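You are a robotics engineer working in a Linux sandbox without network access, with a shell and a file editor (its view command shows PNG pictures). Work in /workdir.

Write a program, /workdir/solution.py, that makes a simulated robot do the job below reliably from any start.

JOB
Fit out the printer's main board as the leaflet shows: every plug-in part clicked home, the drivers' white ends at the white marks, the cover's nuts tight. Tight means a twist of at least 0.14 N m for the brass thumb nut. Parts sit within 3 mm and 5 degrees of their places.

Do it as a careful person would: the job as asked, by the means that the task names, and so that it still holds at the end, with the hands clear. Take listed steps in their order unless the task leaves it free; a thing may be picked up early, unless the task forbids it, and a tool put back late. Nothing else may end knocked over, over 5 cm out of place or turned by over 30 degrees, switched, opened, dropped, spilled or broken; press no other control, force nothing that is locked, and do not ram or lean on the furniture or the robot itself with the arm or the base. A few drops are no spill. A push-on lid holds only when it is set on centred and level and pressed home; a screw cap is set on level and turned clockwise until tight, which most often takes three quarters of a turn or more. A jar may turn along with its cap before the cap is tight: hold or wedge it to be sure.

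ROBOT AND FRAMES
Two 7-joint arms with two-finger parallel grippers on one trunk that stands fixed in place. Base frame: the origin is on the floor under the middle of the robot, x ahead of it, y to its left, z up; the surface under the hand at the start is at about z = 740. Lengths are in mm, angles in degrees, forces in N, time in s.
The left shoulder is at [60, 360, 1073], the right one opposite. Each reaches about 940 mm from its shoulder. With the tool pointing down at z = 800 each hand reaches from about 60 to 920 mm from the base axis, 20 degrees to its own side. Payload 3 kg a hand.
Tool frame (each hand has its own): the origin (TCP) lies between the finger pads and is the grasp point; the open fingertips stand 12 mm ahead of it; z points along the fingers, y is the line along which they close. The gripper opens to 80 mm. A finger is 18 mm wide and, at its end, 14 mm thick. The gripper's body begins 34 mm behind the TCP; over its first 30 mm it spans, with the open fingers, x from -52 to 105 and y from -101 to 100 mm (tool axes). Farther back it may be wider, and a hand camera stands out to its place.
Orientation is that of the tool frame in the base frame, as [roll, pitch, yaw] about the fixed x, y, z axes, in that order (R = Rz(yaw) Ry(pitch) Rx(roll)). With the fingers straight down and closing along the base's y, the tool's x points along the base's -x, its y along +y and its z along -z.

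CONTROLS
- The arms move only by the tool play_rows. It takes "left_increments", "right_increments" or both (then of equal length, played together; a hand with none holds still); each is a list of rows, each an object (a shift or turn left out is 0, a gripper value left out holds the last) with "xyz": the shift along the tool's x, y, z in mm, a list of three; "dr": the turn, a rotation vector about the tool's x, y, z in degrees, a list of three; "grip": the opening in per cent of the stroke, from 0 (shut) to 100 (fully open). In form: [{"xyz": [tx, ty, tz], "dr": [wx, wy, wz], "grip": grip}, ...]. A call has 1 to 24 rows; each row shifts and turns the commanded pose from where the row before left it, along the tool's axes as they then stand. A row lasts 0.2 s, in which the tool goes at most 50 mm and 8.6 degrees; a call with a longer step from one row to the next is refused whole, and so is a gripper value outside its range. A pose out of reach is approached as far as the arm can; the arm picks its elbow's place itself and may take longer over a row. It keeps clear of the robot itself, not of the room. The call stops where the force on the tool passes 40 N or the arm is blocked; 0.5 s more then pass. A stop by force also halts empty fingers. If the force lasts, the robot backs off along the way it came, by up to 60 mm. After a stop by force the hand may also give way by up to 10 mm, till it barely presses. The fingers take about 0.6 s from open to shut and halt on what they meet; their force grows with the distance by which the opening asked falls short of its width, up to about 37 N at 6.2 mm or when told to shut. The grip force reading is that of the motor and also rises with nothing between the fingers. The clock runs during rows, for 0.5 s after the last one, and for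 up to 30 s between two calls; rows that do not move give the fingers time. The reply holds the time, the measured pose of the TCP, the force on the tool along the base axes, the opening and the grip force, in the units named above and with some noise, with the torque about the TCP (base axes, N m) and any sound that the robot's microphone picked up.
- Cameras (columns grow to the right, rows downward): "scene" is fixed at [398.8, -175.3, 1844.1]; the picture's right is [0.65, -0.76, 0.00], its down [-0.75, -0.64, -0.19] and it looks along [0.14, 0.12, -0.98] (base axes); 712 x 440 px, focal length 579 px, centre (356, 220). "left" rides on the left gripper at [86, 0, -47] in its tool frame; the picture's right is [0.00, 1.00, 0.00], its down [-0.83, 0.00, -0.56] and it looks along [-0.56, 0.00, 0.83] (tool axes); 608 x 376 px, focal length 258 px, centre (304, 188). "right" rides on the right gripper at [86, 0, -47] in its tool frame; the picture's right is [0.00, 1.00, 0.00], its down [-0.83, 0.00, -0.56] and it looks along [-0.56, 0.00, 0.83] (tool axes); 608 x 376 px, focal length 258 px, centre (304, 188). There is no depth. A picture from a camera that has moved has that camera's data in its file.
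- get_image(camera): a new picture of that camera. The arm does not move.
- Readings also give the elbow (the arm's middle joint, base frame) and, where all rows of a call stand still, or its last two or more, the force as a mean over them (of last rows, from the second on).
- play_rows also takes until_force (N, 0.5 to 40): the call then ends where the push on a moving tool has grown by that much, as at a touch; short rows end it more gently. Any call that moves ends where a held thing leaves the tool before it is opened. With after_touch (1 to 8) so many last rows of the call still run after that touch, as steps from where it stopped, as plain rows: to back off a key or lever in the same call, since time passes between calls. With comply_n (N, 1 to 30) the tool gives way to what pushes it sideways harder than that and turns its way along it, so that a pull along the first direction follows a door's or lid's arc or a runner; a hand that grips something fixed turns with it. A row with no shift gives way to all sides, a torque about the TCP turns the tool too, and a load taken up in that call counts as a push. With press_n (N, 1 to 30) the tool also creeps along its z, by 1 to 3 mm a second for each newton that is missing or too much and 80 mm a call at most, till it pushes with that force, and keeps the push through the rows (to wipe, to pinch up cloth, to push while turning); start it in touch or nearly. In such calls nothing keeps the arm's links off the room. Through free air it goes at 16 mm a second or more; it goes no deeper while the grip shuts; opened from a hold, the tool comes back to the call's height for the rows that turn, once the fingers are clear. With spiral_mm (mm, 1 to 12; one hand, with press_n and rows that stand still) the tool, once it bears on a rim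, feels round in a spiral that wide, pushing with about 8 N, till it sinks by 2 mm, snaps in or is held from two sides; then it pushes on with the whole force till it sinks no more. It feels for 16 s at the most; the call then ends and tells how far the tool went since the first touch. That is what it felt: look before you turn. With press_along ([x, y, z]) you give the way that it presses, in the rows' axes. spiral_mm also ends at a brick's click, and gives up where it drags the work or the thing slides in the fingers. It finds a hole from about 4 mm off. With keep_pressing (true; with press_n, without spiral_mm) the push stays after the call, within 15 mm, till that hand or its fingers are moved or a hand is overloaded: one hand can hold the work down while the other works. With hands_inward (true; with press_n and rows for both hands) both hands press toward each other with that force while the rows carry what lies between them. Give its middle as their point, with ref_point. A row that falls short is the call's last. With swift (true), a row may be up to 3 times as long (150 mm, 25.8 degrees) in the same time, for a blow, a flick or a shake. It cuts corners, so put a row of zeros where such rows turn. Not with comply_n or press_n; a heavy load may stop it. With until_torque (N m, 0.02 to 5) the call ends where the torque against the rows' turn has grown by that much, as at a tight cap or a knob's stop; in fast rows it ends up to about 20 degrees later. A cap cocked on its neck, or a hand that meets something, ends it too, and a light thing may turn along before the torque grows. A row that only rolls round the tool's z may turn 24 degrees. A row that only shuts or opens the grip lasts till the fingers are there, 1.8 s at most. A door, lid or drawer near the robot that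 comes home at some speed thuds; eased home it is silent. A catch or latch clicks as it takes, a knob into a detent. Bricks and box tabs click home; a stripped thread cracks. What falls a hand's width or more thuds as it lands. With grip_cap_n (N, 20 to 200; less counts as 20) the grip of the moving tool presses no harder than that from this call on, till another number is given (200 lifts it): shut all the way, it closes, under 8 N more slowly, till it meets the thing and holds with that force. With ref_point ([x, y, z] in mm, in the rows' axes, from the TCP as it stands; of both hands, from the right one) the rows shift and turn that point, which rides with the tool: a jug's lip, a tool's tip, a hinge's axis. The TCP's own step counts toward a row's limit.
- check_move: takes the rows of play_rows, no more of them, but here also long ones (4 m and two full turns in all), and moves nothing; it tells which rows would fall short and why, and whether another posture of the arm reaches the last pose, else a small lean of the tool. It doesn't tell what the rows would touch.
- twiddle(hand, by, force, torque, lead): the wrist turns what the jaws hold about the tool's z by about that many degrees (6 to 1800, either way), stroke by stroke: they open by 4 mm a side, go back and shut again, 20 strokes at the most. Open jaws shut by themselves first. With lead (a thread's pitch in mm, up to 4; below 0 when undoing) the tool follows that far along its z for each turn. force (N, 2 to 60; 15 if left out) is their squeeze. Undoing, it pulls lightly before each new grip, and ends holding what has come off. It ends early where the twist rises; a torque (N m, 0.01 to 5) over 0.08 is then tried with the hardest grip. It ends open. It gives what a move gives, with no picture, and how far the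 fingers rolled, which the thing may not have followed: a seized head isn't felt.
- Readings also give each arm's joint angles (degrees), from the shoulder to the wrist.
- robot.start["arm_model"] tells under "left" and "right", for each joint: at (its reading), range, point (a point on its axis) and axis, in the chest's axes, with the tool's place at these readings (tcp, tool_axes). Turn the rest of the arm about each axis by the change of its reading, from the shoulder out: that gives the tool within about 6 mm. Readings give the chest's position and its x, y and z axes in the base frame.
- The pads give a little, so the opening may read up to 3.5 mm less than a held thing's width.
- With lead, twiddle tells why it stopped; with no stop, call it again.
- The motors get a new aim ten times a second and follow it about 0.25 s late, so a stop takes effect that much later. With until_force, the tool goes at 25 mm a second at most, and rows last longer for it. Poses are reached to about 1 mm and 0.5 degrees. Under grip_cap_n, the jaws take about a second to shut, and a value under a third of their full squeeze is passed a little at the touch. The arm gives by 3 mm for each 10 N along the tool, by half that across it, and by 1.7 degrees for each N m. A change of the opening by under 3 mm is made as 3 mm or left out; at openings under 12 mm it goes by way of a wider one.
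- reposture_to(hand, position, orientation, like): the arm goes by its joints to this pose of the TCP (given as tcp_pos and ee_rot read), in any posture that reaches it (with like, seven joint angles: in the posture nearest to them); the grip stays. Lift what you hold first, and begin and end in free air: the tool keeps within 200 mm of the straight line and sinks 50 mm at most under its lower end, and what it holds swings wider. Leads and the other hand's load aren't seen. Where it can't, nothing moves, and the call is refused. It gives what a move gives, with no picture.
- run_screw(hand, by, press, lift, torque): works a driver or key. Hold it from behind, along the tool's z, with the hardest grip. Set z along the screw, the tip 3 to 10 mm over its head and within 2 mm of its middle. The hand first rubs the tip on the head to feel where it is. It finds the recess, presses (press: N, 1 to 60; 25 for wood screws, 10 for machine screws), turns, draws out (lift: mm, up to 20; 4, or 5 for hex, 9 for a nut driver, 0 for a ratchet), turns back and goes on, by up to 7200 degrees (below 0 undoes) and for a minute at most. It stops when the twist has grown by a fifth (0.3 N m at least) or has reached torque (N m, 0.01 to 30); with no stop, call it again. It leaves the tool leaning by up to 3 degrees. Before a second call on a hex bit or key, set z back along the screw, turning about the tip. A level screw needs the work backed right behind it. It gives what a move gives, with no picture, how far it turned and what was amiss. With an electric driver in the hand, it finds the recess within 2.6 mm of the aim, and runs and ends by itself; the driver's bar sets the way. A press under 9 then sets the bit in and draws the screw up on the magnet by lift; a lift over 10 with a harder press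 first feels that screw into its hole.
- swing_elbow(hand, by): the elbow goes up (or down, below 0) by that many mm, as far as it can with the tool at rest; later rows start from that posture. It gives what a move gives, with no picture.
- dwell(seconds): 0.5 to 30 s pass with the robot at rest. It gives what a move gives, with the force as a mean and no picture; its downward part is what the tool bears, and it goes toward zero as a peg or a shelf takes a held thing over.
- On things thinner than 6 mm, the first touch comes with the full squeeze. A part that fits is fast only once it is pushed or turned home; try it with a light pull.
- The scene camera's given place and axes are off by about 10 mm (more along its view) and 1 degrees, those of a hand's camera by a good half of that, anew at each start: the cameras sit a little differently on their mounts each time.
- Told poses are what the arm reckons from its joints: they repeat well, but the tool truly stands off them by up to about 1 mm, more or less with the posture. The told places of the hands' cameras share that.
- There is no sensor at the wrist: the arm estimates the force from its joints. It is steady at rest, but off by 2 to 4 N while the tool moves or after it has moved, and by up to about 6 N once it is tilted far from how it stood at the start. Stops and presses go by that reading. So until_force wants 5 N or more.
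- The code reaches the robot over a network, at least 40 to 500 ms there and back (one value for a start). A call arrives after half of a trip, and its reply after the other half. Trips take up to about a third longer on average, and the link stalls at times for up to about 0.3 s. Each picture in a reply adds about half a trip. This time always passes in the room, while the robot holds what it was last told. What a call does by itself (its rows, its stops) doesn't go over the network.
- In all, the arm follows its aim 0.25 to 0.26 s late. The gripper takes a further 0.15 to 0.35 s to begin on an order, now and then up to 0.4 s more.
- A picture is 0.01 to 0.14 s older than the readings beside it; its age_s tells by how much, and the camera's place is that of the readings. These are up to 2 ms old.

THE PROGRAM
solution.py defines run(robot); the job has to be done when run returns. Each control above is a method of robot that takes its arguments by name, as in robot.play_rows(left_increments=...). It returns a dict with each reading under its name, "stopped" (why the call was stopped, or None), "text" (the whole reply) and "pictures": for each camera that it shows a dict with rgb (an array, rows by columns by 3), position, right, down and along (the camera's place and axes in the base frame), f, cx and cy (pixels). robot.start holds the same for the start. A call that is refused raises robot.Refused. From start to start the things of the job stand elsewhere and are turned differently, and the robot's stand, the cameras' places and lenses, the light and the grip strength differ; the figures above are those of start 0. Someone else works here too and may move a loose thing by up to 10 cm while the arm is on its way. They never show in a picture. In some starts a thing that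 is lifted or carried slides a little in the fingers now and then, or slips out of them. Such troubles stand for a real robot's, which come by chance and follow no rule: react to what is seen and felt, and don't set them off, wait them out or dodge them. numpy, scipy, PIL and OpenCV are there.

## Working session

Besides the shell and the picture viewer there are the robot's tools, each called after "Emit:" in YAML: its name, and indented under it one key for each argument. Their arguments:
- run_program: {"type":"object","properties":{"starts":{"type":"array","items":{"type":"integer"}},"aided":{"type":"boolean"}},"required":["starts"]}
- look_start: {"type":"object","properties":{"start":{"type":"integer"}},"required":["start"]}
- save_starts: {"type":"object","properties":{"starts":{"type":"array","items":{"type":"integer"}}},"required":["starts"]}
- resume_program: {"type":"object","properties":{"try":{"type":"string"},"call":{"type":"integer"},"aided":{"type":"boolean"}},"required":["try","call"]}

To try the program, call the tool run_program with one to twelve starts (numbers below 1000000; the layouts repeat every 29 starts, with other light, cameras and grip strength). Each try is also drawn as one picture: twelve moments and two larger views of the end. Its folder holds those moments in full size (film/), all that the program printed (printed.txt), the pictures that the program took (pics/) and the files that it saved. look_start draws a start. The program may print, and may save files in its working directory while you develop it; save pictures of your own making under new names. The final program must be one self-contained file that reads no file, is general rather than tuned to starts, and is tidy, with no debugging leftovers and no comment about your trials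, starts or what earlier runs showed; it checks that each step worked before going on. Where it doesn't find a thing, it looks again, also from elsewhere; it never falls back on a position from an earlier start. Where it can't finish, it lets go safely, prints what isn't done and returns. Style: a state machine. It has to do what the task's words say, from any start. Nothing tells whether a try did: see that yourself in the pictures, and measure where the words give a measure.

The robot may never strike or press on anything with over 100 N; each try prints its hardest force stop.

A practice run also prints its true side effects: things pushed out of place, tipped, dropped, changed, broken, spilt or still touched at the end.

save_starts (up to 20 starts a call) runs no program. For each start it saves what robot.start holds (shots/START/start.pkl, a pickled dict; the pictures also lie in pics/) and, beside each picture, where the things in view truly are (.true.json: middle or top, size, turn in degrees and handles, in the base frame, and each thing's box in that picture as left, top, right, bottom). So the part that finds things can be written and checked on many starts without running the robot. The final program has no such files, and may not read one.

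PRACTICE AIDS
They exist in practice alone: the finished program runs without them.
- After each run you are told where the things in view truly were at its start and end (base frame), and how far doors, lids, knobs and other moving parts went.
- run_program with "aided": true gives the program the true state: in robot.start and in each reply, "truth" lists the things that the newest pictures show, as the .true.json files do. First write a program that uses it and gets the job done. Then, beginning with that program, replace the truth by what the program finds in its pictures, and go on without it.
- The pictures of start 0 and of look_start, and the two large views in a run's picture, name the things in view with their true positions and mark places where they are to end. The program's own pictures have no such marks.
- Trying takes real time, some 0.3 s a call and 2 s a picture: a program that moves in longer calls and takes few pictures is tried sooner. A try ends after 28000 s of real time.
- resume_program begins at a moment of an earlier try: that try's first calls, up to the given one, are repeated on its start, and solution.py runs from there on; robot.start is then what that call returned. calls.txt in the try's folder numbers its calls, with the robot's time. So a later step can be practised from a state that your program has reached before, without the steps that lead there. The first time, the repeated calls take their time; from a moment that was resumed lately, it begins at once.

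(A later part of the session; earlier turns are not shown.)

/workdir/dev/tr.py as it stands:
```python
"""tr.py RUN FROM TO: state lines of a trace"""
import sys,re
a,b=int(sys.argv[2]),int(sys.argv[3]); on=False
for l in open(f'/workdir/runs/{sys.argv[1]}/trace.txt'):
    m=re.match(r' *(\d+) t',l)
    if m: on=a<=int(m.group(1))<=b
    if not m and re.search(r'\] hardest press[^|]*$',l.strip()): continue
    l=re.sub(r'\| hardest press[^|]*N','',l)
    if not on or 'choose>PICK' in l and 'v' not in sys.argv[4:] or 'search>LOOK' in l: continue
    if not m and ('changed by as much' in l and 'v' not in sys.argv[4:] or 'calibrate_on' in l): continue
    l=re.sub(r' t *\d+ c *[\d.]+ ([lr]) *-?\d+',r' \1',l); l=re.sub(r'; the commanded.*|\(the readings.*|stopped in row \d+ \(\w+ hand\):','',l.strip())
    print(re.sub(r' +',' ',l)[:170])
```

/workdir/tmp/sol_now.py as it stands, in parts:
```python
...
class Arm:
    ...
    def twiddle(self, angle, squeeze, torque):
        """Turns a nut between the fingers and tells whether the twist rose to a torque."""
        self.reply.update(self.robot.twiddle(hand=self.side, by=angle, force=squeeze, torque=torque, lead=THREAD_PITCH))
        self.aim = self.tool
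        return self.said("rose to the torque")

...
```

Emit:
run_program:
  starts: [121,123,124,126,128,129,136,137,138,140,142,143]

```text
start 121: the program ran to its end; ended at 2072 s after 795 calls; force stops 0; side effects: none; picture: runs/045_start121/film.png
truly, at the start (base frame, mm): spacer sleeve middle [677.0, 191.0, 760.0], turned -141.0 degrees; spacer sleeve middle [863.0, 263.0, 760.0], turned -160.0 degrees; spacer sleeve middle [749.0, 352.0, 760.0], turned 41.0 degrees; spacer sleeve middle [543.0, -70.0, 760.0], turned -99.0 degrees; fan cover middle [626.0, -342.0, 752.0], turned -135.0 degrees; motor driver middle [459.0, 292.0, 751.0], turned 8.0 degrees; motor driver middle [420.0, 109.0, 751.0], turned -139.0 degrees; motor driver middle [493.0, 152.0, 751.0], turned -94.0 degrees; motor driver middle [469.0, 28.0, 751.0], turned -75.0 degrees; motor driver middle [538.0, 116.0, 751.0], turned 25.0 degrees; terminal block middle [784.0, -70.0, 751.0], turned -141.0 degrees; terminal block middle [847.0, -130.0, 751.0], turned 150.0 degrees; red fuse middle [781.0, 46.0, 743.0], turned -114.0 degrees; blue fuse middle [641.0, 312.0, 743.0], turned -128.0 degrees; yellow relay middle [572.0, -109.0, 753.0], turned 65.0 degrees; brass thumb nut middle [795.0, 320.0, 748.0], turned -2.0 degrees
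truly, at the end (base frame, mm): spacer sleeve middle [630.0, 6.0, 776.0], turned 22.0 degrees; spacer sleeve middle [630.0, -145.0, 776.0], turned -94.0 degrees; spacer sleeve middle [730.0, 5.0, 776.0], turned 105.0 degrees; spacer sleeve middle [730.0, -145.0, 776.0], turned -147.0 degrees; fan cover middle [680.0, -70.0, 808.0], turned -90.0 degrees; motor driver middle [700.0, -14.0, 767.0], turned -90.0 degrees; motor driver middle [700.0, -42.0, 767.0], turned -89.0 degrees; terminal block middle [652.0, -46.0, 768.0], turned -90.0 degrees; terminal block middle [652.0, -18.0, 768.0], turned -90.0 degrees; red fuse middle [652.0, -73.0, 765.0], turned -90.0 degrees; blue fuse middle [652.0, -92.0, 765.0], turned -90.0 degrees; yellow relay middle [652.0, -120.0, 769.0], turned 90.0 degrees; brass thumb nut middle [630.0, 5.0, 808.0], turned 80.0 degrees; brass thumb nut middle [730.0, 5.0, 808.0], turned 131.0 degrees; brass thumb nut middle [730.0, -145.0, 808.0], turned 141.0 degrees; clamp knob middle [655.0, -684.0, 843.0], turned -90.0 degrees
real 2066 cpu 129 calls 795

start 123: the program ran to its end; ended at 2484 s after 831 calls; force stops 0; side effects: none; picture: runs/045_start123/film.png
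truly, at the start (base frame, mm): spacer sleeve middle [852.0, 144.0, 760.0], turned -73.0 degrees; spacer sleeve middle [672.0, -13.0, 746.0], turned 95.0 degrees; spacer sleeve middle [426.0, 152.0, 760.0], turned -151.0 degrees; spacer sleeve middle [737.0, -33.0, 760.0], turned 85.0 degrees; fan cover middle [704.0, -285.0, 752.0], turned -150.0 degrees; motor driver middle [500.0, 138.0, 751.0], turned 91.0 degrees; motor driver middle [541.0, 192.0, 751.0], turned 2.0 degrees; motor driver middle [383.0, 94.0, 751.0], turned 25.0 degrees; motor driver middle [448.0, -36.0, 751.0], turned 103.0 degrees; motor driver middle [491.0, -52.0, 751.0], turned -63.0 degrees; terminal block middle [604.0, -460.0, 751.0], turned -111.0 degrees; terminal block middle [641.0, -432.0, 751.0], turned 40.0 degrees; red fuse middle [810.0, 192.0, 743.0], turned 105.0 degrees; blue fuse middle [761.0, -104.0, 743.0], turned -117.0 degrees; yellow relay middle [485.0, -213.0, 753.0], turned -59.0 degrees; brass thumb nut middle [685.0, 264.0, 748.0], turned 106.0 degrees
truly, at the end (base frame, mm): spacer sleeve middle [580.0, -195.0, 776.0], turned 84.0 degrees; spacer sleeve middle [680.0, -45.0, 776.0], turned -27.0 degrees; spacer sleeve middle [580.0, -45.0, 776.0], turned 40.0 degrees; spacer sleeve middle [680.0, -195.0, 776.0], turned 56.0 degrees; fan cover middle [630.0, -119.0, 808.0], turned 90.0 degrees; motor driver middle [650.0, -120.0, 767.0], turned -90.0 degrees; motor driver middle [650.0, -64.0, 767.0], turned -90.0 degrees; motor driver middle [650.0, -148.0, 767.0], turned -90.0 degrees; motor driver middle [650.0, -176.0, 767.0], turned -90.0 degrees; terminal block middle [602.0, -96.0, 768.0], turned -90.0 degrees; terminal block middle [602.0, -68.0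, 768.0], turned 90.0 degrees; red fuse middle [602.0, -123.0, 765.0], turned 90.0 degrees; blue fuse middle [602.0, -142.0, 765.0], turned -90.0 degrees; yellow relay middle [602.0, -170.0, 769.0], turned -89.0 degrees; brass thumb nut middle [680.0, -195.0, 808.0], turned 3.0 degrees; brass thumb nut middle [580.0, -195.0, 808.0], turned -88.0 degrees
real 2694 cpu 126 calls 831

start 124: the program ran to its end; ended at 2222 s after 730 calls; force stops 0; side effects: none; picture: runs/045_start124/film.png
truly, at the start (base frame, mm): spacer sleeve middle [808.0, -12.0, 760.0], turned 45.0 degrees; spacer sleeve middle [485.0, -41.0, 760.0], turned 116.0 degrees; spacer sleeve middle [734.0, 12.0, 760.0], turned -1.0 degrees; spacer sleeve middle [745.0, -40.0, 760.0], turned -88.0 degrees; fan cover middle [703.0, -340.0, 752.0], turned 130.0 degrees; motor driver middle [422.0, 297.0, 751.0], turned -170.0 degrees; motor driver middle [581.0, 262.0, 751.0], turned -18.0 degrees; motor driver middle [513.0, 292.0, 751.0], turned 45.0 degrees; motor driver middle [583.0, 115.0, 751.0], turned 125.0 degrees; motor driver middle [444.0, 13.0, 751.0], turned -175.0 degrees; terminal block middle [611.0, -200.0, 751.0], turned 39.0 degrees; terminal block middle [521.0, -254.0, 751.0], turned -68.0 degrees; red fuse middle [581.0, 166.0, 743.0], turned -42.0 degrees; blue fuse middle [712.0, -151.0, 743.0], turned -89.0 degrees; yellow relay middle [517.0, -198.0, 753.0], turned -54.0 degrees; brass thumb nut middle [607.0, 331.0, 748.0], turned -39.0 degrees
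truly, at the end (base frame, mm): spacer sleeve middle [580.0, 55.0, 776.0], turned 157.0 degrees; spacer sleeve middle [680.0, -95.0, 776.0], turned 76.0 degrees; spacer sleeve middle [680.0, 55.0, 776.0], turned 58.0 degrees; spacer sleeve middle [580.0, -94.0, 776.0], turned 107.0 degrees; fan cover middle [630.0, -19.0, 808.0], turned 90.0 degrees; motor driver middle [650.0, 36.0, 767.0], turned -90.0 degrees; motor driver middle [650.0, -48.0, 767.0], turned -90.0 degrees; motor driver middle [650.0, 8.0, 767.0], turned -89.0 degrees; motor driver middle [650.0, -76.0, 767.0], turned -90.0 degrees; motor driver middle [650.0, -20.0, 767.0], turned -91.0 degrees; terminal block middle [602.0, 32.0, 768.0], turned 90.0 degrees; terminal block middle [602.0, 4.0, 768.0], turned 90.0 degrees; red fuse middle [602.0, -23.0, 765.0], turned -90.0 degrees; blue fuse middle [602.0, -42.0, 765.0], turned -90.0 degrees; yellow relay middle [602.0, -70.0, 769.0], turned -89.0 degrees; brass thumb nut middle [580.0, 55.0, 808.0], turned 95.0 degrees
real 2620 cpu 121 calls 730

start 126: the program ran to its end; ended at 1975 s after 665 calls; force stops 0; side effects: none; picture: runs/045_start126/film.png
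truly, at the start (base frame, mm): spacer sleeve middle [625.0, 342.0, 760.0], turned 147.0 degrees; spacer sleeve middle [529.0, 317.0, 760.0], turned -125.0 degrees; spacer sleeve middle [773.0, -169.0, 760.0], turned 23.0 degrees; spacer sleeve middle [640.0, 62.0, 760.0], turned 62.0 degrees; fan cover middle [695.0, -369.0, 752.0], turned -38.0 degrees; motor driver middle [382.0, 180.0, 751.0], turned 75.0 degrees; motor driver middle [545.0, 225.0, 751.0], turned 150.0 degrees; motor driver middle [445.0, 102.0, 751.0], turned 157.0 degrees; motor driver middle [444.0, 33.0, 751.0], turned -42.0 degrees; motor driver middle [444.0, -16.0, 751.0], turned 108.0 degrees; terminal block middle [562.0, -387.0, 751.0], turned -126.0 degrees; terminal block middle [415.0, -387.0, 751.0], turned -134.0 degrees; red fuse middle [479.0, 228.0, 743.0], turned 10.0 degrees; blue fuse middle [740.0, -197.0, 743.0], turned -87.0 degrees; yellow relay middle [480.0, -441.0, 753.0], turned -99.0 degrees; brass thumb nut middle [625.0, 205.0, 748.0], turned -27.0 degrees
truly, at the end (base frame, mm): spacer sleeve middle [680.0, -45.0, 776.0], turned -166.0 degrees; spacer sleeve middle [580.0, -45.0, 776.0], turned 39.0 degrees; spacer sleeve middle [680.0, -195.0, 776.0], turned -56.0 degrees; spacer sleeve middle [580.0, -195.0, 776.0], turned -59.0 degrees; fan cover middle [631.0, -120.0, 808.0], turned -90.0 degrees; motor driver middle [650.0, -120.0, 767.0], turned -91.0 degrees; motor driver middle [650.0, -176.0, 767.0], turned -90.0 degrees; motor driver middle [650.0, -64.0, 767.0], turned -90.0 degrees; motor driver middle [650.0, -148.0, 767.0], turned -90.0 degrees; terminal block middle [602.0, -68.0, 768.0], turned -90.0 degrees; terminal block middle [602.0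, -96.0, 768.0], turned -90.0 degrees; red fuse middle [602.0, -123.0, 765.0], turned -90.0 degrees; blue fuse middle [602.0, -142.0, 765.0], turned -90.0 degrees; yellow relay middle [602.0, -170.0, 769.0], turned -89.0 degrees; brass thumb nut middle [680.0, -45.0, 808.0], turned -14.0 degrees; brass thumb nut middle [580.0, -45.0, 808.0], turned -77.0 degrees
real 1931 cpu 96 calls 665

start 128: the program ran to its end; ended at 2369 s after 742 calls; force stops 0; side effects: none; picture: runs/045_start128/film.png
truly, at the start (base frame, mm): spacer sleeve middle [830.0, 247.0, 760.0], turned -110.0 degrees; spacer sleeve middle [777.0, 362.0, 760.0], turned -72.0 degrees; spacer sleeve middle [682.0, 107.0, 760.0], turned 57.0 degrees; spacer sleeve middle [413.0, 213.0, 760.0], turned -99.0 degrees; fan cover middle [687.0, -214.0, 752.0], turned 33.0 degrees; motor driver middle [500.0, 273.0, 751.0], turned -37.0 degrees; motor driver middle [551.0, 241.0, 751.0], turned 116.0 degrees; motor driver middle [392.0, 168.0, 751.0], turned 145.0 degrees; motor driver middle [500.0, 162.0, 751.0], turned -107.0 degrees; motor driver middle [544.0, -52.0, 751.0], turned -9.0 degrees; terminal block middle [544.0, -4.0, 751.0], turned -31.0 degrees; terminal block middle [505.0, 62.0, 751.0], turned -75.0 degrees; red fuse middle [467.0, 53.0, 743.0], turned 168.0 degrees; blue fuse middle [637.0, 347.0, 743.0], turned -129.0 degrees; yellow relay middle [653.0, -367.0, 753.0], turned 82.0 degrees; brass thumb nut middle [589.0, 328.0, 748.0], turned 137.0 degrees
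truly, at the end (base frame, mm): spacer sleeve middle [680.0, -94.0, 776.0], turned -73.0 degrees; spacer sleeve middle [580.0, -95.0, 776.0], turned 131.0 degrees; spacer sleeve middle [580.0, 55.0, 776.0], turned 177.0 degrees; spacer sleeve middle [680.0, 55.0, 776.0], turned 143.0 degrees; fan cover middle [630.0, -20.0, 808.0], turned 90.0 degrees; motor driver middle [650.0, 36.0, 767.0], turned -89.0 degrees; motor driver middle [650.0, -48.0, 767.0], turned -90.0 degrees; motor driver middle [650.0, -20.0, 767.0], turned -90.0 degrees; motor driver middle [650.0, 8.0, 767.0], turned -90.0 degrees; motor driver middle [650.0, -76.0, 767.0], turned -90.0 degrees; terminal block middle [602.0, 32.0, 768.0], turned 90.0 degrees; terminal block middle [602.0, 4.0, 768.0], turned -90.0 degrees; red fuse middle [602.0, -23.0, 765.0], turned -90.0 degrees; blue fuse middle [602.0, -42.0, 765.0], turned -90.0 degrees; yellow relay middle [602.0, -70.0, 769.0], turned 90.0 degrees; brass thumb nut middle [680.0, 55.0, 808.0], turned 152.0 degrees
real 2592 cpu 121 calls 742

start 129: the program ran to its end; ended at 2232 s after 698 calls; force stops 0; side effects: none; picture: runs/045_start129/film.png
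truly, at the start (base frame, mm): spacer sleeve middle [733.0, 35.0, 760.0], turned 3.0 degrees; spacer sleeve middle [456.0, 246.0, 760.0], turned 139.0 degrees; spacer sleeve middle [834.0, 364.0, 760.0], turned -56.0 degrees; spacer sleeve middle [592.0, 197.0, 760.0], turned -85.0 degrees; fan cover middle [602.0, -232.0, 752.0], turned 176.0 degrees; motor driver middle [597.0, 425.0, 751.0], turned 61.0 degrees; motor driver middle [396.0, 194.0, 751.0], turned -147.0 degrees; motor driver middle [495.0, 280.0, 751.0], turned -125.0 degrees; motor driver middle [511.0, 90.0, 751.0], turned -45.0 degrees; motor driver middle [422.0, 59.0, 751.0], turned 169.0 degrees; terminal block middle [555.0, -122.0, 751.0], turned 71.0 degrees; terminal block middle [491.0, -52.0, 751.0], turned 103.0 degrees; red fuse middle [462.0, 68.0, 743.0], turned -27.0 degrees; blue fuse middle [710.0, -34.0, 747.0], turned -180.0 degrees; yellow relay middle [467.0, -135.0, 753.0], turned -152.0 degrees; brass thumb nut middle [672.0, 338.0, 748.0], turned 158.0 degrees
truly, at the end (base frame, mm): spacer sleeve middle [580.0, -95.0, 776.0], turned -128.0 degrees; spacer sleeve middle [680.0, 55.0, 776.0], turned -97.0 degrees; spacer sleeve middle [680.0, -95.0, 776.0], turned 167.0 degrees; spacer sleeve middle [580.0, 56.0, 776.0], turned 89.0 degrees; fan cover middle [630.0, -19.0, 808.0], turned 90.0 degrees; motor driver middle [650.0, -76.0, 767.0], turned -91.0 degrees; motor driver middle [650.0, 36.0, 767.0], turned -90.0 degrees; motor driver middle [650.0, 8.0, 767.0], turned -90.0 degrees; motor driver middle [650.0, -48.0, 767.0], turned -90.0 degrees; motor driver middle [650.0, -20.0, 767.0], turned -90.0 degrees; terminal block middle [602.0, 32.0, 768.0],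 turned 90.0 degrees; red fuse middle [602.0, -23.0, 765.0], turned -90.0 degrees; blue fuse middle [602.0, -42.0, 765.0], turned -90.0 degrees; yellow relay middle [602.0, -70.0, 769.0], turned -90.0 degrees; brass thumb nut middle [580.0, -95.0, 808.0], turned 0.0 degrees; brass thumb nut middle [580.0, 55.0, 808.0], turned 114.0 degrees
real 2621 cpu 97 calls 698

start 136: the program ran to its end; ended at 2221 s after 739 calls; force stops 0; side effects: none; picture: runs/045_start136/film.png
truly, at the start (base frame, mm): spacer sleeve middle [456.0, 50.0, 760.0], turned 127.0 degrees; spacer sleeve middle [651.0, 352.0, 760.0], turned -90.0 degrees; spacer sleeve middle [892.0, 266.0, 760.0], turned -41.0 degrees; spacer sleeve middle [583.0, -144.0, 746.0], turned -164.0 degrees; fan cover middle [697.0, -284.0, 752.0], turned -68.0 degrees; motor driver middle [506.0, 334.0, 751.0], turned -154.0 degrees; motor driver middle [628.0, 227.0, 751.0], turned -88.0 degrees; motor driver middle [459.0, 203.0, 751.0], turned -49.0 degrees; motor driver middle [514.0, 62.0, 751.0], turned -118.0 degrees; motor driver middle [488.0, 102.0, 751.0], turned -23.0 degrees; terminal block middle [805.0, -34.0, 751.0], turned 86.0 degrees; terminal block middle [740.0, -29.0, 751.0], turned 41.0 degrees; red fuse middle [605.0, 275.0, 743.0], turned -76.0 degrees; blue fuse middle [795.0, 56.0, 743.0], turned -134.0 degrees; yellow relay middle [523.0, 7.0, 753.0], turned 53.0 degrees; brass thumb nut middle [651.0, 317.0, 748.0], turned -63.0 degrees
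truly, at the end (base frame, mm): spacer sleeve middle [680.0, -95.0, 776.0], turned -108.0 degrees; spacer sleeve middle [580.0, -95.0, 776.0], turned 42.0 degrees; fan cover middle [630.0, -20.0, 808.0], turned -90.0 degrees; motor driver middle [650.0, 8.0, 767.0], turned -90.0 degrees; motor driver middle [650.0, -48.0, 767.0], turned -91.0 degrees; motor driver middle [650.0, 36.0, 767.0], turned -90.0 degrees; motor driver middle [650.0, -76.0, 767.0], turned -91.0 degrees; motor driver middle [650.0, -20.0, 767.0], turned -90.0 degrees; terminal block middle [602.0, 4.0, 768.0], turned 90.0 degrees; terminal block middle [602.0, 32.0, 768.0], turned 90.0 degrees; red fuse middle [602.0, -23.0, 765.0], turned -90.0 degrees; blue fuse middle [602.0, -42.0, 765.0], turned 90.0 degrees; yellow relay middle [602.0, -70.0, 769.0], turned -90.0 degrees; brass thumb nut middle [680.0, -95.0, 808.0], turned -146.0 degrees; brass thumb nut middle [680.0, 55.0, 808.0], turned -30.0 degrees; brass thumb nut middle [580.0, 55.0, 808.0], turned 54.0 degrees
real 2177 cpu 143 calls 739

start 137: the program ran to its end; ended at 2115 s after 685 calls; force stops 0; side effects: none; picture: runs/045_start137/film.png
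truly, at the start (base frame, mm): spacer sleeve middle [534.0, 0.0, 760.0], turned 1.0 degrees; spacer sleeve middle [604.0, 200.0, 760.0], turned -177.0 degrees; spacer sleeve middle [824.0, 205.0, 760.0], turned 72.0 degrees; spacer sleeve middle [655.0, 71.0, 760.0], turned 49.0 degrees; fan cover middle [682.0, -317.0, 752.0], turned -150.0 degrees; motor driver middle [635.0, 271.0, 751.0], turned 65.0 degrees; motor driver middle [519.0, 222.0, 751.0], turned 148.0 degrees; motor driver middle [382.0, 52.0, 751.0], turned -70.0 degrees; motor driver middle [429.0, -35.0, 751.0], turned -102.0 degrees; motor driver middle [617.0, 44.0, 751.0], turned -40.0 degrees; terminal block middle [502.0, -263.0, 751.0], turned -174.0 degrees; terminal block middle [480.0, -169.0, 751.0], turned -127.0 degrees; red fuse middle [662.0, 123.0, 743.0], turned -44.0 degrees; blue fuse middle [460.0, 57.0, 743.0], turned 110.0 degrees; yellow relay middle [518.0, -210.0, 753.0], turned 148.0 degrees; brass thumb nut middle [755.0, 248.0, 748.0], turned -105.0 degrees
truly, at the end (base frame, mm): spacer sleeve middle [680.0, -45.0, 776.0], turned 44.0 degrees; spacer sleeve middle [580.0, -45.0, 776.0], turned -31.0 degrees; spacer sleeve middle [680.0, -194.0, 776.0], turned -35.0 degrees; spacer sleeve middle [580.0, -195.0, 776.0], turned -67.0 degrees; fan cover middle [630.0, -119.0, 808.0], turned -90.0 degrees; motor driver middle [650.0, -92.0, 767.0], turned -90.0 degrees; motor driver middle [650.0, -148.0, 767.0], turned -90.0 degrees; motor driver middle [650.0, -64.0, 767.0], turned -90.0 degrees; motor driver middle [650.0, -176.0, 767.0], turned -91.0 degrees; terminal block middle [602.0, -96.0, 768.0], turned -90.0 degrees; terminal block middle [602.0, -68.0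, 768.0], turned -90.0 degrees; red fuse middle [602.0, -123.0, 765.0], turned -90.0 degrees; blue fuse middle [602.0, -142.0, 765.0], turned 90.0 degrees; yellow relay middle [602.0, -170.0, 769.0], turned 90.0 degrees; brass thumb nut middle [580.0, -195.0, 808.0], turned 164.0 degrees; brass thumb nut middle [580.0, -45.0, 808.0], turned 66.0 degrees
real 2300 cpu 104 calls 685

start 138: the program ran to its end; ended at 2254 s after 670 calls; force stops 0; side effects: none; picture: runs/045_start138/film.png
truly, at the start (base frame, mm): spacer sleeve middle [911.0, 194.0, 760.0], turned -161.0 degrees; spacer sleeve middle [378.0, 66.0, 760.0], turned -109.0 degrees; spacer sleeve middle [503.0, 104.0, 760.0], turned -55.0 degrees; spacer sleeve middle [537.0, 110.0, 760.0], turned 73.0 degrees; fan cover middle [685.0, -311.0, 752.0], turned 27.0 degrees; motor driver middle [565.0, 178.0, 751.0], turned -10.0 degrees; motor driver middle [450.0, 190.0, 751.0], turned 39.0 degrees; motor driver middle [351.0, 23.0, 751.0], turned -48.0 degrees; motor driver middle [398.0, -8.0, 751.0], turned -78.0 degrees; motor driver middle [505.0, 39.0, 751.0], turned -87.0 degrees; terminal block middle [394.0, -153.0, 751.0], turned 128.0 degrees; terminal block middle [521.0, -87.0, 751.0], turned -93.0 degrees; red fuse middle [507.0, -44.0, 743.0], turned -113.0 degrees; blue fuse middle [669.0, 91.0, 746.0], turned -1.0 degrees; yellow relay middle [483.0, -203.0, 753.0], turned 76.0 degrees; brass thumb nut middle [577.0, 231.0, 748.0], turned -62.0 degrees
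truly, at the end (base frame, mm): spacer sleeve middle [680.0, -194.0, 776.0], turned 162.0 degrees; spacer sleeve middle [580.0, -45.0, 776.0], turned 167.0 degrees; spacer sleeve middle [680.0, -45.0, 776.0], turned -10.0 degrees; spacer sleeve middle [580.0, -195.0, 776.0], turned -44.0 degrees; fan cover middle [630.0, -120.0, 808.0], turned 90.0 degrees; motor driver middle [650.0, -92.0, 767.0], turned -90.0 degrees; motor driver middle [650.0, -64.0, 767.0], turned -90.0 degrees; motor driver middle [650.0, -120.0, 767.0], turned -90.0 degrees; motor driver middle [650.0, -176.0, 767.0], turned -90.0 degrees; motor driver middle [650.0, -148.0, 767.0], turned -90.0 degrees; terminal block middle [602.0, -68.0, 768.0], turned -90.0 degrees; red fuse middle [602.0, -123.0, 765.0], turned -90.0 degrees; blue fuse middle [602.0, -142.0, 765.0], turned -89.0 degrees; yellow relay middle [602.0, -170.0, 769.0], turned 91.0 degrees; brass thumb nut middle [580.0, -45.0, 808.0], turned 73.0 degrees; brass thumb nut middle [580.0, -195.0, 808.0], turned -141.0 degrees
real 2266 cpu 107 calls 670

start 140: the program ran to its end; ended at 2162 s after 683 calls; force stops 0; side effects: none; picture: runs/045_start140/film.png
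truly, at the start (base frame, mm): spacer sleeve middle [432.0, 32.0, 760.0], turned -70.0 degrees; spacer sleeve middle [544.0, 162.0, 760.0], turned 169.0 degrees; spacer sleeve middle [597.0, -6.0, 746.0], turned -100.0 degrees; spacer sleeve middle [716.0, 278.0, 760.0], turned -2.0 degrees; fan cover middle [643.0, -395.0, 752.0], turned 2.0 degrees; motor driver middle [503.0, 226.0, 751.0], turned 102.0 degrees; motor driver middle [427.0, 187.0, 751.0], turned -16.0 degrees; motor driver middle [430.0, 83.0, 751.0], turned -44.0 degrees; motor driver middle [625.0, 158.0, 751.0], turned 23.0 degrees; motor driver middle [529.0, -33.0, 751.0], turned -164.0 degrees; terminal block middle [473.0, -161.0, 751.0], turned -45.0 degrees; terminal block middle [780.0, -98.0, 751.0], turned 101.0 degrees; red fuse middle [628.0, 347.0, 743.0], turned -81.0 degrees; blue fuse middle [735.0, -83.0, 743.0], turned 85.0 degrees; yellow relay middle [759.0, -138.0, 753.0], turned 4.0 degrees; brass thumb nut middle [593.0, 251.0, 748.0], turned 53.0 degrees
truly, at the end (base frame, mm): spacer sleeve middle [580.0, -45.0, 776.0], turned 83.0 degrees; spacer sleeve middle [680.0, -45.0, 776.0], turned -147.0 degrees; spacer sleeve middle [680.0, -195.0, 776.0], turned 91.0 degrees; spacer sleeve middle [580.0, -195.0, 776.0], turned -114.0 degrees; fan cover middle [630.0, -120.0, 808.0], turned 90.0 degrees; motor driver middle [650.0, -176.0, 767.0], turned -90.0 degrees; motor driver middle [650.0, -64.0, 767.0], turned -90.0 degrees; motor driver middle [650.0, -120.0, 767.0], turned -90.0 degrees; motor driver middle [650.0, -148.0, 767.0], turned -90.0 degrees; terminal block middle [602.0, -96.0, 768.0], turned -90.0 degrees; terminal block middle [602.0, -68.0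, 768.0], turned 90.0 degrees; red fuse middle [602.0, -123.0, 765.0], turned -90.0 degrees; blue fuse middle [602.0, -142.0, 765.0], turned 90.0 degrees; yellow relay middle [602.0, -170.0, 769.0], turned 90.0 degrees; brass thumb nut middle [580.0, -45.0, 808.0], turned -175.0 degrees; brass thumb nut middle [580.0, -195.0, 808.0], turned -143.0 degrees
real 2430 cpu 100 calls 683

start 142: the program ran to its end; ended at 2029 s after 720 calls; force stops 0; side effects: none; picture: runs/045_start142/film.png
truly, at the start (base frame, mm): spacer sleeve middle [594.0, 133.0, 760.0], turned 163.0 degrees; spacer sleeve middle [842.0, 298.0, 760.0], turned 21.0 degrees; spacer sleeve middle [801.0, -72.0, 760.0], turned -161.0 degrees; spacer sleeve middle [727.0, 346.0, 760.0], turned -5.0 degrees; fan cover middle [617.0, -269.0, 752.0], turned 136.0 degrees; motor driver middle [559.0, 310.0, 751.0], turned 48.0 degrees; motor driver middle [450.0, 237.0, 751.0], turned 18.0 degrees; motor driver middle [537.0, 88.0, 751.0], turned -66.0 degrees; motor driver middle [454.0, 119.0, 751.0], turned -88.0 degrees; motor driver middle [498.0, 3.0, 751.0], turned -159.0 degrees; terminal block middle [453.0, -32.0, 751.0], turned -107.0 degrees; terminal block middle [357.0, -141.0, 751.0], turned 104.0 degrees; red fuse middle [509.0, 251.0, 743.0], turned -165.0 degrees; blue fuse middle [454.0, 173.0, 743.0], turned -88.0 degrees; yellow relay middle [760.0, 5.0, 753.0], turned -23.0 degrees; brass thumb nut middle [670.0, 414.0, 748.0], turned -139.0 degrees
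truly, at the end (base frame, mm): spacer sleeve middle [580.0, -95.0, 776.0], turned -17.0 degrees; spacer sleeve middle [680.0, -95.0, 776.0], turned 157.0 degrees; fan cover middle [630.0, -19.0, 808.0], turned 90.0 degrees; motor driver middle [650.0, -20.0, 767.0], turned -89.0 degrees; motor driver middle [650.0, 36.0, 767.0], turned -91.0 degrees; motor driver middle [650.0, -48.0, 767.0], turned -90.0 degrees; motor driver middle [650.0, 8.0, 767.0], turned -90.0 degrees; motor driver middle [650.0, -76.0, 767.0], turned -89.0 degrees; terminal block middle [602.0, 32.0, 768.0], turned -90.0 degrees; terminal block middle [602.0, 4.0, 768.0], turned 90.0 degrees; red fuse middle [602.0, -23.0, 765.0], turned -89.0 degrees; blue fuse middle [602.0, -42.0, 765.0], turned -90.0 degrees; yellow relay middle [602.0, -70.0, 769.0], turned -90.0 degrees; brass thumb nut middle [580.0, -95.0, 808.0], turned 60.0 degrees; brass thumb nut middle [680.0, 55.0, 808.0], turned -68.0 degrees; brass thumb nut middle [580.0, 55.0, 808.0], turned 37.0 degrees
real 2225 cpu 117 calls 720

start 143: the program ran to its end; ended at 2091 s after 726 calls; force stops 0; side effects: none; picture: runs/045_start143/film.png
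truly, at the start (base frame, mm): spacer sleeve middle [479.0, 96.0, 760.0], turned 179.0 degrees; spacer sleeve middle [423.0, -50.0, 760.0], turned 0.0 degrees; spacer sleeve middle [552.0, 70.0, 760.0], turned 70.0 degrees; spacer sleeve middle [522.0, 150.0, 760.0], turned 111.0 degrees; fan cover middle [632.0, -433.0, 752.0], turned -172.0 degrees; motor driver middle [434.0, 62.0, 751.0], turned -166.0 degrees; motor driver middle [488.0, -41.0, 751.0], turned -67.0 degrees; motor driver middle [640.0, -25.0, 751.0], turned -83.0 degrees; motor driver middle [426.0, -100.0, 751.0], turned 168.0 degrees; motor driver middle [588.0, -17.0, 751.0], turned 160.0 degrees; terminal block middle [512.0, -202.0, 751.0], turned 3.0 degrees; terminal block middle [454.0, -385.0, 751.0], turned -174.0 degrees; red fuse middle [714.0, 183.0, 743.0], turned 179.0 degrees; blue fuse middle [824.0, 72.0, 743.0], turned 126.0 degrees; yellow relay middle [726.0, -289.0, 753.0], turned 165.0 degrees; brass thumb nut middle [627.0, 108.0, 748.0], turned 108.0 degrees
truly, at the end (base frame, mm): spacer sleeve middle [580.0, -95.0, 776.0], turned -23.0 degrees; spacer sleeve middle [680.0, -245.0, 776.0], turned -152.0 degrees; spacer sleeve middle [580.0, -245.0, 776.0], turned -108.0 degrees; spacer sleeve middle [680.0, -95.0, 776.0], turned 159.0 degrees; fan cover middle [631.0, -169.0, 808.0], turned -90.0 degrees; motor driver middle [650.0, -114.0, 767.0], turned -90.0 degrees; motor driver middle [650.0, -170.0, 767.0], turned -90.0 degrees; motor driver middle [650.0, -226.0, 767.0], turned -90.0 degrees; motor driver middle [650.0, -198.0, 767.0], turned -90.0 degrees; motor driver middle [650.0, -142.0, 767.0], turned -91.0 degrees; terminal block middle [602.0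, -118.0, 768.0], turned -90.0 degrees; terminal block middle [602.0, -146.0, 768.0], turned -90.0 degrees; red fuse middle [602.0, -173.0, 765.0], turned -90.0 degrees; blue fuse middle [602.0, -192.0, 765.0], turned -90.0 degrees; yellow relay middle [602.0, -220.0, 769.0], turned -90.0 degrees; brass thumb nut middle [580.0, -95.0, 808.0], turned -118.0 degrees
real 2203 cpu 224 calls 726
```

```bash
cd /workdir && export OMP_NUM_THREADS=1 OPENBLAS_NUM_THREADS=1 && python dev/odd.py 045 | grep -v twiddle | cut -c1-220 | head -150
```

```text
== 045_start121 picks 28 aside 6 hand 5 spirals 5 finals 4
 72 play_rows {} [568.9, 151.5, 856.8] heard: thud | stopped in row 10 (left hand): the held thing left the tool; the commanded pose is now the measured one
 71 t 137 c 0.1 l 26 aim>SEARCH gap 0.0 held [ 0.5 0.4 23.7] p0.2 s1.00 f0.00 seat [20. 56.] board [0. 0. 0.]
 72 t 142 c 3.7 l 21 look>CHOOSE 
 222 t 398 c 0.0 r 13 aim>SET_DOWN gap 13.5 held [-0.1 -0. 26.9] p0.2 s1.00 f0.00 seat [ 20. -28.] board [0. 0. 0.]
 395 play_rows {} [845.9, -127.5, 860.0] stopped in row 3 (right hand): the held thing left the tool; the commanded pose is now the measured one
 394 t 701 c 0.1 r -33 set_down>SEARCH 
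 395 t 707 c 1.2 r -19 look>CHOOSE 
 555 play_rows {} [737.4, 146.4, 870.5] heard: thud | stopped in row 9 (left hand): the held thing left the tool; the commanded pose is now the measured one
 554 t1001 c 0.1 l -4 aim>SEARCH gap 0.0 held [ 0.2 0. 38. ] p0.0 s1.00 f0.00 seat [50. 75.] board [0. 0. 0.]
 555 t1007 c 1.5 l 5 look>CHOOSE 
 590 play_rows {} [478.9, -20.1, 875.0] heard: thud | stopped in row 15 (left hand): the held thing left the tool; the commanded pose is now the measured one
 589 t1065 c 0.3 l 30 set_down>SEARCH 
 590 t1073 c 1.1 l 14 look>CHOOSE 
== 045_start123 picks 29 aside 8 hand 4 spirals 4 finals 10
 99 play_rows {} [648.7, -91.7, 820.0] stopped in row 20 (left hand): the held thing left the tool; the commanded pose is now the measured one
 98 t 197 c 0.1 l 31 aim>SEARCH gap 0.0 held [-0.1 0.4 23.5] p-0.3 s1.00 f0.00 seat [20. 28.] board [0. 0. 0.]
 99 t 202 c 3.2 l 22 look>CHOOSE 
 177 t 346 c 0.0 l 13 aim>SET_DOWN gap 13.6 held [-0.3 -0. 27.1] p-0.1 s1.00 f0.00 seat [ 20. -56.] board [0. 0. 0.]
== 045_start124 picks 22 aside 2 hand 3 spirals 5 finals 11
 89 t 170 c 0.0 l 18 choose>SURVEY driver [422. 296. 756.] TO_SEAT o12 p0 c1
 286 play_rows {} [520.2, 470.0, 953.3] heard: thud | stopped in row 18 (right hand): the held thing left the tool; the commanded pose is now the measured one
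 274 t 516 c 0.2 r 13 hand_over>SEARCH gap 0.0 held [-0.2 -0. 26.3] p-0.1 s1.00 f0.00
 286 t 522 c 2.4 r -20 look>CHOOSE 
 290 t 522 c 0.0 r -20 choose>SURVEY blue fuse [464. 27. 743.] TO_OTHER_HAND o12 p-0 c2
 344 t 622 c 0.3 r -8 aim>INSERT gap 18.0 held [ 0.2 -0.1 28.7] p0.1 s0.73 f0.42 seat [-28. -22.] board [-0.2 -0.2 -0. ] WAS [ 0.2 -0. 26.2]
 432 t 766 c 1.3 r -19 look>CHOOSE 
== 045_start126 picks 22 aside 2 hand 2 spirals 4 finals 4
 531 t1066 c 0.2 r -3 pick>LOOK 
 539 t1071 c 2.2 r 0 look>CHOOSE 
== 045_start128 picks 24 aside 4 hand 2 spirals 7 finals 14
 64 t 133 c 6.9 r 12 look>CHOOSE 
 203 play_rows {} [521.2, 144.1, 853.6] heard: thud | stopped in row 6 (left hand): the held thing left the tool; the commanded pose is now the measured one
 202 t 374 c 0.2 l 3 set_down>SEARCH 
 203 t 380 c 3.4 l 13 look>CHOOSE 
 625 play_rows {} [592.3, 214.0, 851.6] heard: thud | stopped in row 11 (left hand): the held thing left the tool; the commanded pose is now the measured one
 624 t1391 c 0.2 l 10 aim>SEARCH gap 0.0 held [ 0.2 -0. 16.1] p0.1 s1.00 f0.00 seat [-50. 75.] board [0. 0. 0.]
   ... 2 more
== 045_start129 picks 23 aside 3 hand 2 spirals 7 finals 13
 178 play_rows {} [616.3, 241.6, 856.6] heard: thud | stopped in row 12 (left hand): the held thing left the tool; the commanded pose is now the measured one
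 177 t 316 c 0.1 l -2 aim>SEARCH gap 0.0 held [ 0.3 0.4 22.8] p0.0 s1.00 f0.00 seat [ 20. -56.] board [0. 0. 0.]
 552 t 981 c 0.5 l -3 aim>INSERT gap 18.0 held [ 0.4 0.1 17.9] p0.3 s0.99 f0.65 seat [50. 75.] board [ 0.6 -0. 0. ] WAS [ 0.4 0. 15.8]
 666 t1929 c 0.6 l 11 aim>INSERT gap 18.3 held [ 0.3 0. 18.4] p-0.1 s0.97 f0.68 seat [ 50. -75.] board [ 0.1 0.1 -0. ] WAS [ 0.3 -0. 16.1]
== 045_start136 picks 26 aside 6 hand 3 spirals 5 finals 4
 143 t 312 c 0.1 l 18 pick>LOOK 
 145 t 318 c 4.0 l 17 look>CHOOSE 
 435 t 917 c 0.0 r -10 choose>SURVEY terminal block [472. -25. 755.] TO_SEAT o12 p0 c2
 692 play_rows {'press_n': 10.0, 'spiral_mm': 4} [580.3, -95.1, 819.9] the left tool went since the first touch: [0.1, 0.1, -0.5]
== 045_start137 picks 22 aside 2 hand 2 spirals 4 finals 10
 66 t 137 c 0.1 l 30 pick>LOOK 
 68 t 143 c 3.3 l 51 look>CHOOSE 
 104 t 203 c 0.0 r 20 choose>SURVEY driver [430. -34. 755.] TO_SEAT o12 p-0 c2
 534 t 962 c 0.3 r 20 aim>INSERT gap 39.6 held [ 0.4 -0. 24.6] p0.1 s0.71 f0.64 seat [0. 0.] board [ 0. -0. -0.] WAS [ 0.4 -0. 21. ]
== 045_start138 picks 22 aside 3 hand 2 spirals 4 finals 9
 649 play_rows {'press_n': 10.0, 'spiral_mm': 4} [679.9, -194.9, 820.3] the right tool went since the first touch: [0.1, -0.1, -0.6]
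== 045_start140 picks 23 aside 3 hand 3 spirals 4 finals 10
 220 t 412 c 0.1 r 2 pick>LOOK 
 222 t 417 c 2.0 r -1 look>CHOOSE 
== 045_start142 picks 25 aside 2 hand 4 spirals 6 finals 5
 122 play_rows {} [569.3, 275.0, 857.4] heard: thud | stopped in row 6 (left hand): the held thing left the tool; the commanded pose is now the measured one
 121 t 235 c 0.1 l 11 aim>SEARCH gap 0.0 held [-0.5 0.4 22.5] p0.0 s1.00 f0.00 seat [20. 0.] board [0. 0. 0.]
 186 t 354 c 0.1 l 18 pick>LOOK 
 188 t 358 c 2.3 l 27 look>CHOOSE 
 192 t 358 c 0.0 l 27 choose>SURVEY driver [537. 88. 755.] TO_SEAT o12 p0 c4
 323 play_rows {} [491.5, 120.1, 875.5] heard: thud | stopped in row 10 (left hand): the held thing left the tool; the commanded pose is now the measured one
 322 t 578 c 0.1 l 44 hand_over>SEARCH gap 0.0 held [ 3.3 0. 11.1] p-90.0 s1.00 f0.00
 323 t 585 c 1.5 l 10 look>CHOOSE 
 481 play_rows {} [842.8, 298.2, 822.8] stopped in row 4 (left hand): the held thing left the tool; the commanded pose is now the measured one
 474 t 846 c 0.1 l -2 pick>SEARCH gap 0.0 held [ 0.3 0. 38.2] p0.1 s1.00 f0.00
 635 t1322 c 0.7 l 36 aim>INSERT gap 17.8 held [ 0.2 -0.1 18.3] p0.1 s0.98 f0.61 seat [-50. 75.] board [ 0.2 0.2 -0. ] WAS [ 0.2 -0. 15.9]
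== 045_start143 picks 25 aside 4 hand 3 spirals 4 finals 4
 104 play_rows {} [649.9, -226.6, 833.0] stopped in row 11 (right hand): the held thing left the tool; the commanded pose is now the measured one
 103 t 203 c 0.1 r 20 aim>SEARCH gap 0.0 held [-0.6 -0.4 23. ] p0.2 s1.00 f0.00 seat [ 20. -56.] board [0. 0. 0.]
 104 t 210 c 4.5 r 8 look>CHOOSE 
 578 t1077 c 0.4 r -7 aim>SET_DOWN gap 17.9 held [-0.4 0. 23. ] p0.1 s0.93 f0.67 seat [ 50. -75.] board [0.5 0.4 0. ]
 675 t1797 c49.2 r -2 choose>LOOK nut [ 758. -121. 750.] ASIDE o5 p-0 c9
 682 t1802 c45.4 r 8 choose>PICK nut [ 758. -121. 750.] ASIDE o5 p-0 c9
```

```bash
cd /workdir && for d in runs/045_*; do echo -n "$d: tight $(grep -c 'tight True' $d/trace.txt)/$(grep -c 'screw>' $d/trace.txt) snaps $(grep -c -i 'snap\|click' $d/trace.txt) left $(grep -c 'left the tool' $d/trace.txt) | "; grep "twiddle" $d/trace.txt | grep -v "'torque': 0.1}" | grep -o "'torque': [0-9.]*\|rose to the torque" | tr '\n' ' ' | sed "s/'torque': //g; s/rose to the torque/OK/g"; echo; done; ls runs/045_start121/film; grep twiddle runs/045_start121/trace.txt | head -4 | cut -c1-400
```

```text
runs/045_start121: tight 4/4 snaps 10 left 4 | 0.25 OK 0.25 OK 0.25 OK 0.25 OK 
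runs/045_start123: tight 4/4 snaps 10 left 1 | 0.25 OK 0.25 0.25 0.2 OK 0.25 0.25 0.2 OK 0.25 0.25 0.2 OK 
runs/045_start124: tight 4/4 snaps 10 left 1 | 0.25 OK 0.25 0.25 0.2 OK 0.25 0.25 0.2 OK 0.25 0.25 0.2 0.18 OK 
runs/045_start126: tight 4/4 snaps 10 left 0 | 0.25 OK 0.25 OK 0.25 OK 0.25 OK 
runs/045_start128: tight 4/4 snaps 10 left 2 | 0.25 0.25 0.2 OK 0.25 0.25 0.2 0.18 OK 0.25 0.25 0.2 OK 0.25 0.25 0.2 0.18 OK 
runs/045_start129: tight 4/4 snaps 10 left 1 | 0.25 0.25 0.2 0.18 OK 0.25 0.25 0.2 OK 0.25 0.25 0.2 OK 0.25 0.25 0.2 OK 
runs/045_start136: tight 4/4 snaps 10 left 0 | 0.25 OK 0.25 OK 0.25 OK 0.25 OK 
runs/045_start137: tight 4/4 snaps 10 left 0 | 0.25 0.25 0.2 OK 0.25 0.25 0.2 OK 0.25 OK 0.25 0.25 0.2 OK 
runs/045_start138: tight 4/4 snaps 10 left 0 | 0.25 0.25 0.2 OK 0.25 0.25 0.2 OK 0.25 0.25 OK 0.25 OK 
runs/045_start140: tight 4/4 snaps 10 left 0 | 0.25 0.25 0.2 OK 0.25 0.25 0.2 OK 0.25 OK 0.25 0.25 0.2 OK 
runs/045_start142: tight 4/4 snaps 10 left 3 | 0.25 OK 0.25 OK 0.25 0.25 OK 0.25 OK 
runs/045_start143: tight 4/4 snaps 10 left 1 | 0.25 OK 0.25 OK 0.25 OK 0.25 OK 
00_0s.png
01_53s.png
02_118s.png
03_190s.png
04_298s.png
05_466s.png
06_639s.png
07_890s.png
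08_1100s.png
09_1406s.png
10_1691s.png
11_2072s.png
         675 twiddle {'by': 800, 'torque': 0.1} [629.6, 4.6, 817.7] fingers rolled: 800.0 | strokes: 6
         678 twiddle {'by': 800, 'torque': 0.1} [628.7, 4.6, 814.5] fingers rolled: 800.0 | strokes: 6
         680 twiddle {'by': 800, 'torque': 0.1} [629.3, 4.2, 815.0] fingers rolled: 561.0 | strokes: 5 | stopped: the twist at the wrist rose to the torque asked for
         682 twiddle {'by': 300, 'torque': 0.25} [629.2, 4.5, 815.9] fingers rolled: 42.0 | strokes: 2 | stopped: the twist at the wrist rose to the torque asked for
```

View /workdir/runs/045_start143/film.png

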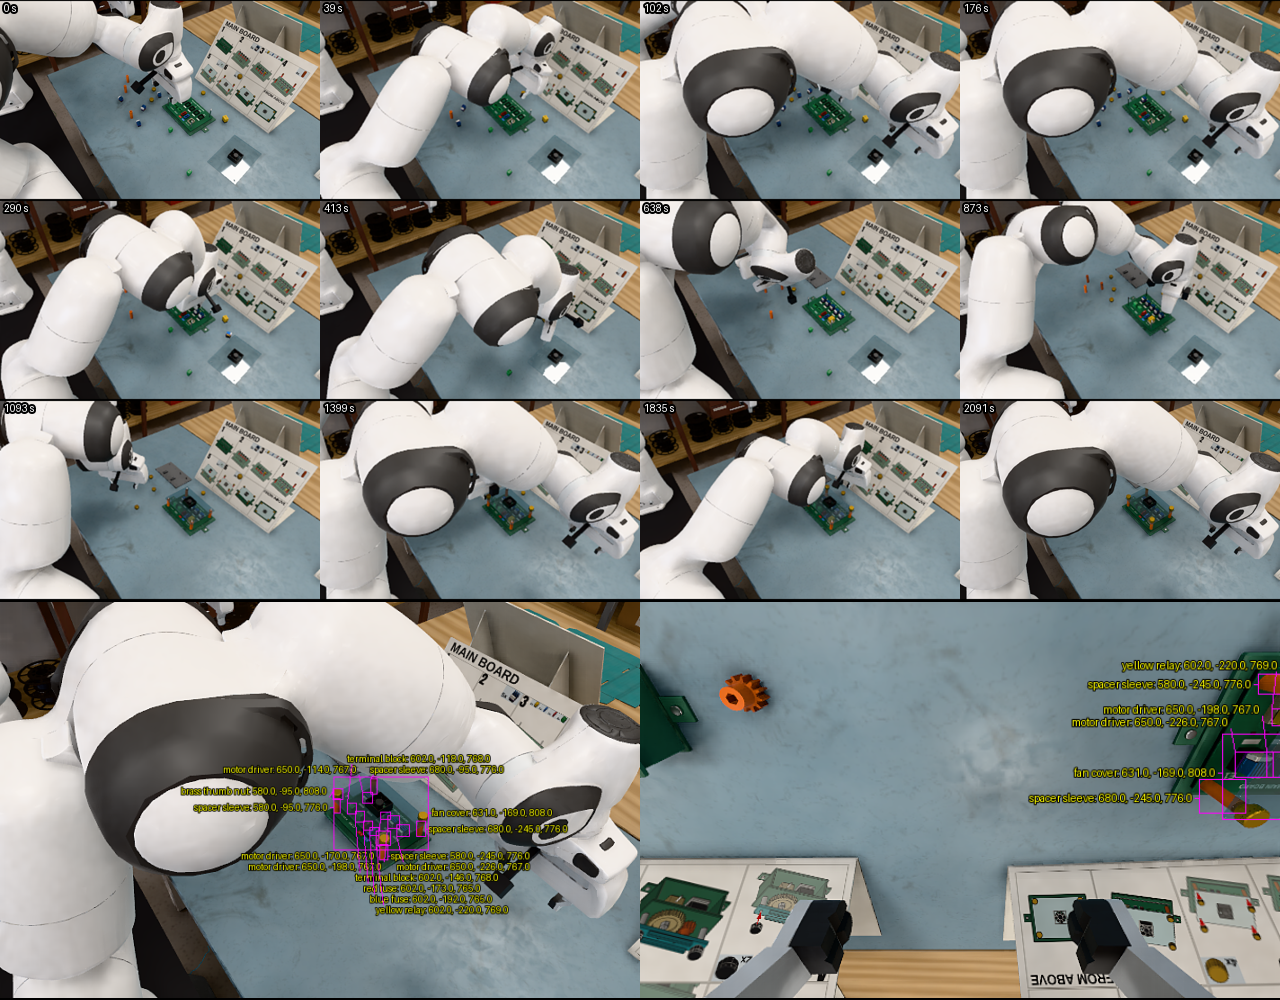

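```bash
cd /workdir && cat runs/045_start143/printed.txt | head; python dev/tr.py 045_start143 570 730 | cut -c1-170 | grep -v "twiddle\|find_fitted"
```

```text
real 2203 cpu 224 calls 726
570 r pick>AIM gap 18.2 held [-0.4 0. 15.6] p0.1 s1.00 f0.00
578 r aim>SET_DOWN gap 17.9 held [-0.4 0. 23. ] p0.1 s0.93 f0.67 seat [ 50. -75.] board [0.5 0.4 0. ]
580 r set_down>CHOOSE
584 r choose>LOOK nut [466. -20. 750.] TO_SEAT o12 p-0 c2
584 r look>CHOOSE nut [466.9 -19.3 739.7] y0 t0 s0.99 f0.65
588 r pick>AIM gap 17.9 held [-0.7 -0. 16.3] p0.0 s1.00 f0.00
596 r aim>INSERT gap 17.7 held [-0.7 -0. 17.2] p-0.0 s0.90 f0.56 seat [ 50. -75.] board [0.5 0.3 0. ]
602 play_rows {'press_n': 10.0, 'spiral_mm': 4} [678.8, -242.6, 822.0] the right tool went since the first touch: [-1.6, 0.9, -2.3] | it sank and bears again, or is held 
601 r insert>SCREW off [-1.1 1.3 5.2]
602 r screw>CHECK tight True
612 r check>CHOOSE
613 l choose>LOOK nut [627. 108. 750.] TO_SEAT o12 p-0 c2
616 l look>CHOOSE nut [627.3 107.6 739.8] y-2 t0 s0.98 f0.81
620 l pick>AIM gap 18.2 held [ 0. 0. 16.5] p0.0 s1.00 f0.00
628 l aim>INSERT gap 18.2 held [ 0. -0.1 16.6] p0.0 s0.99 f0.69 seat [-50. 75.] board [ 0.5 0.5 -0. ]
635 play_rows {'press_n': 10.0, 'spiral_mm': 4} [580.4, -95.1, 821.1] the left tool went since the first touch: [-0.1, 0.0, 0.0] | it sank and bears again, or is held fro
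634 l insert>SCREW off [ 0.2 -0.5 4.8]
635 l screw>CHECK tight True
645 l check>CHOOSE
646 l choose>LOOK nut [590. 28. 750.] TO_SEAT o12 p-0 c2
646 l look>CHOOSE nut [589.5 28. 739.7] y2 t0 s0.99 f0.78
650 l pick>AIM gap 18.2 held [-1.2 0. 15.4] p0.0 s1.00 f0.00
658 l aim>INSERT gap 18.2 held [-1.2 -0. 15.6] p0.0 s0.95 f0.52 seat [50. 75.] board [0.6 0.1 0. ]
663 play_rows {'press_n': 10.0, 'spiral_mm': 4} [679.6, -96.1, 819.9] the left tool went since the first touch: [0.0, -0.1, -0.3] | it sank and bears again, or is held fr
662 l insert>SCREW off [-0.4 -0.1 4.6]
663 l screw>CHECK tight True
674 l check>CHOOSE
675 r choose>LOOK nut [ 758. -121. 750.] ASIDE o5 p-0 c9
678 r look>CHOOSE nut [ 758.1 -121.4 739.6] y5 t0 s0.99 f0.71
682 r pick>SET_DOWN gap 18.2 held [ 2. -0. 19.8] p-0.1 s1.00 f0.00
689 r set_down>CHOOSE
693 r choose>LOOK nut [463. -21. 750.] TO_SEAT o12 p0 c2
693 r look>CHOOSE nut [463.4 -20.6 739.7] y5 t0 s0.98 f0.60
697 r pick>AIM gap 18.2 held [ 0. 0. 15.4] p-0.2 s1.00 f0.00
704 r aim>INSERT gap 18.2 held [ 0. 0. 15.8] p-0.2 s0.95 f0.63 seat [-50. -75.] board [ 0.2 -0. -0. ]
711 play_rows {'press_n': 10.0, 'spiral_mm': 4} [579.9, -244.9, 819.6] the right tool went since the first touch: [0.0, 0.0, -0.1] | it sank and bears again, or is held f
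710 r insert>SCREW off [ 0.1 -0.1 4.2]
711 r screw>CHECK tight True
722 r check>CHOOSE
723 r choose>FINISH
723 r finish>END
```

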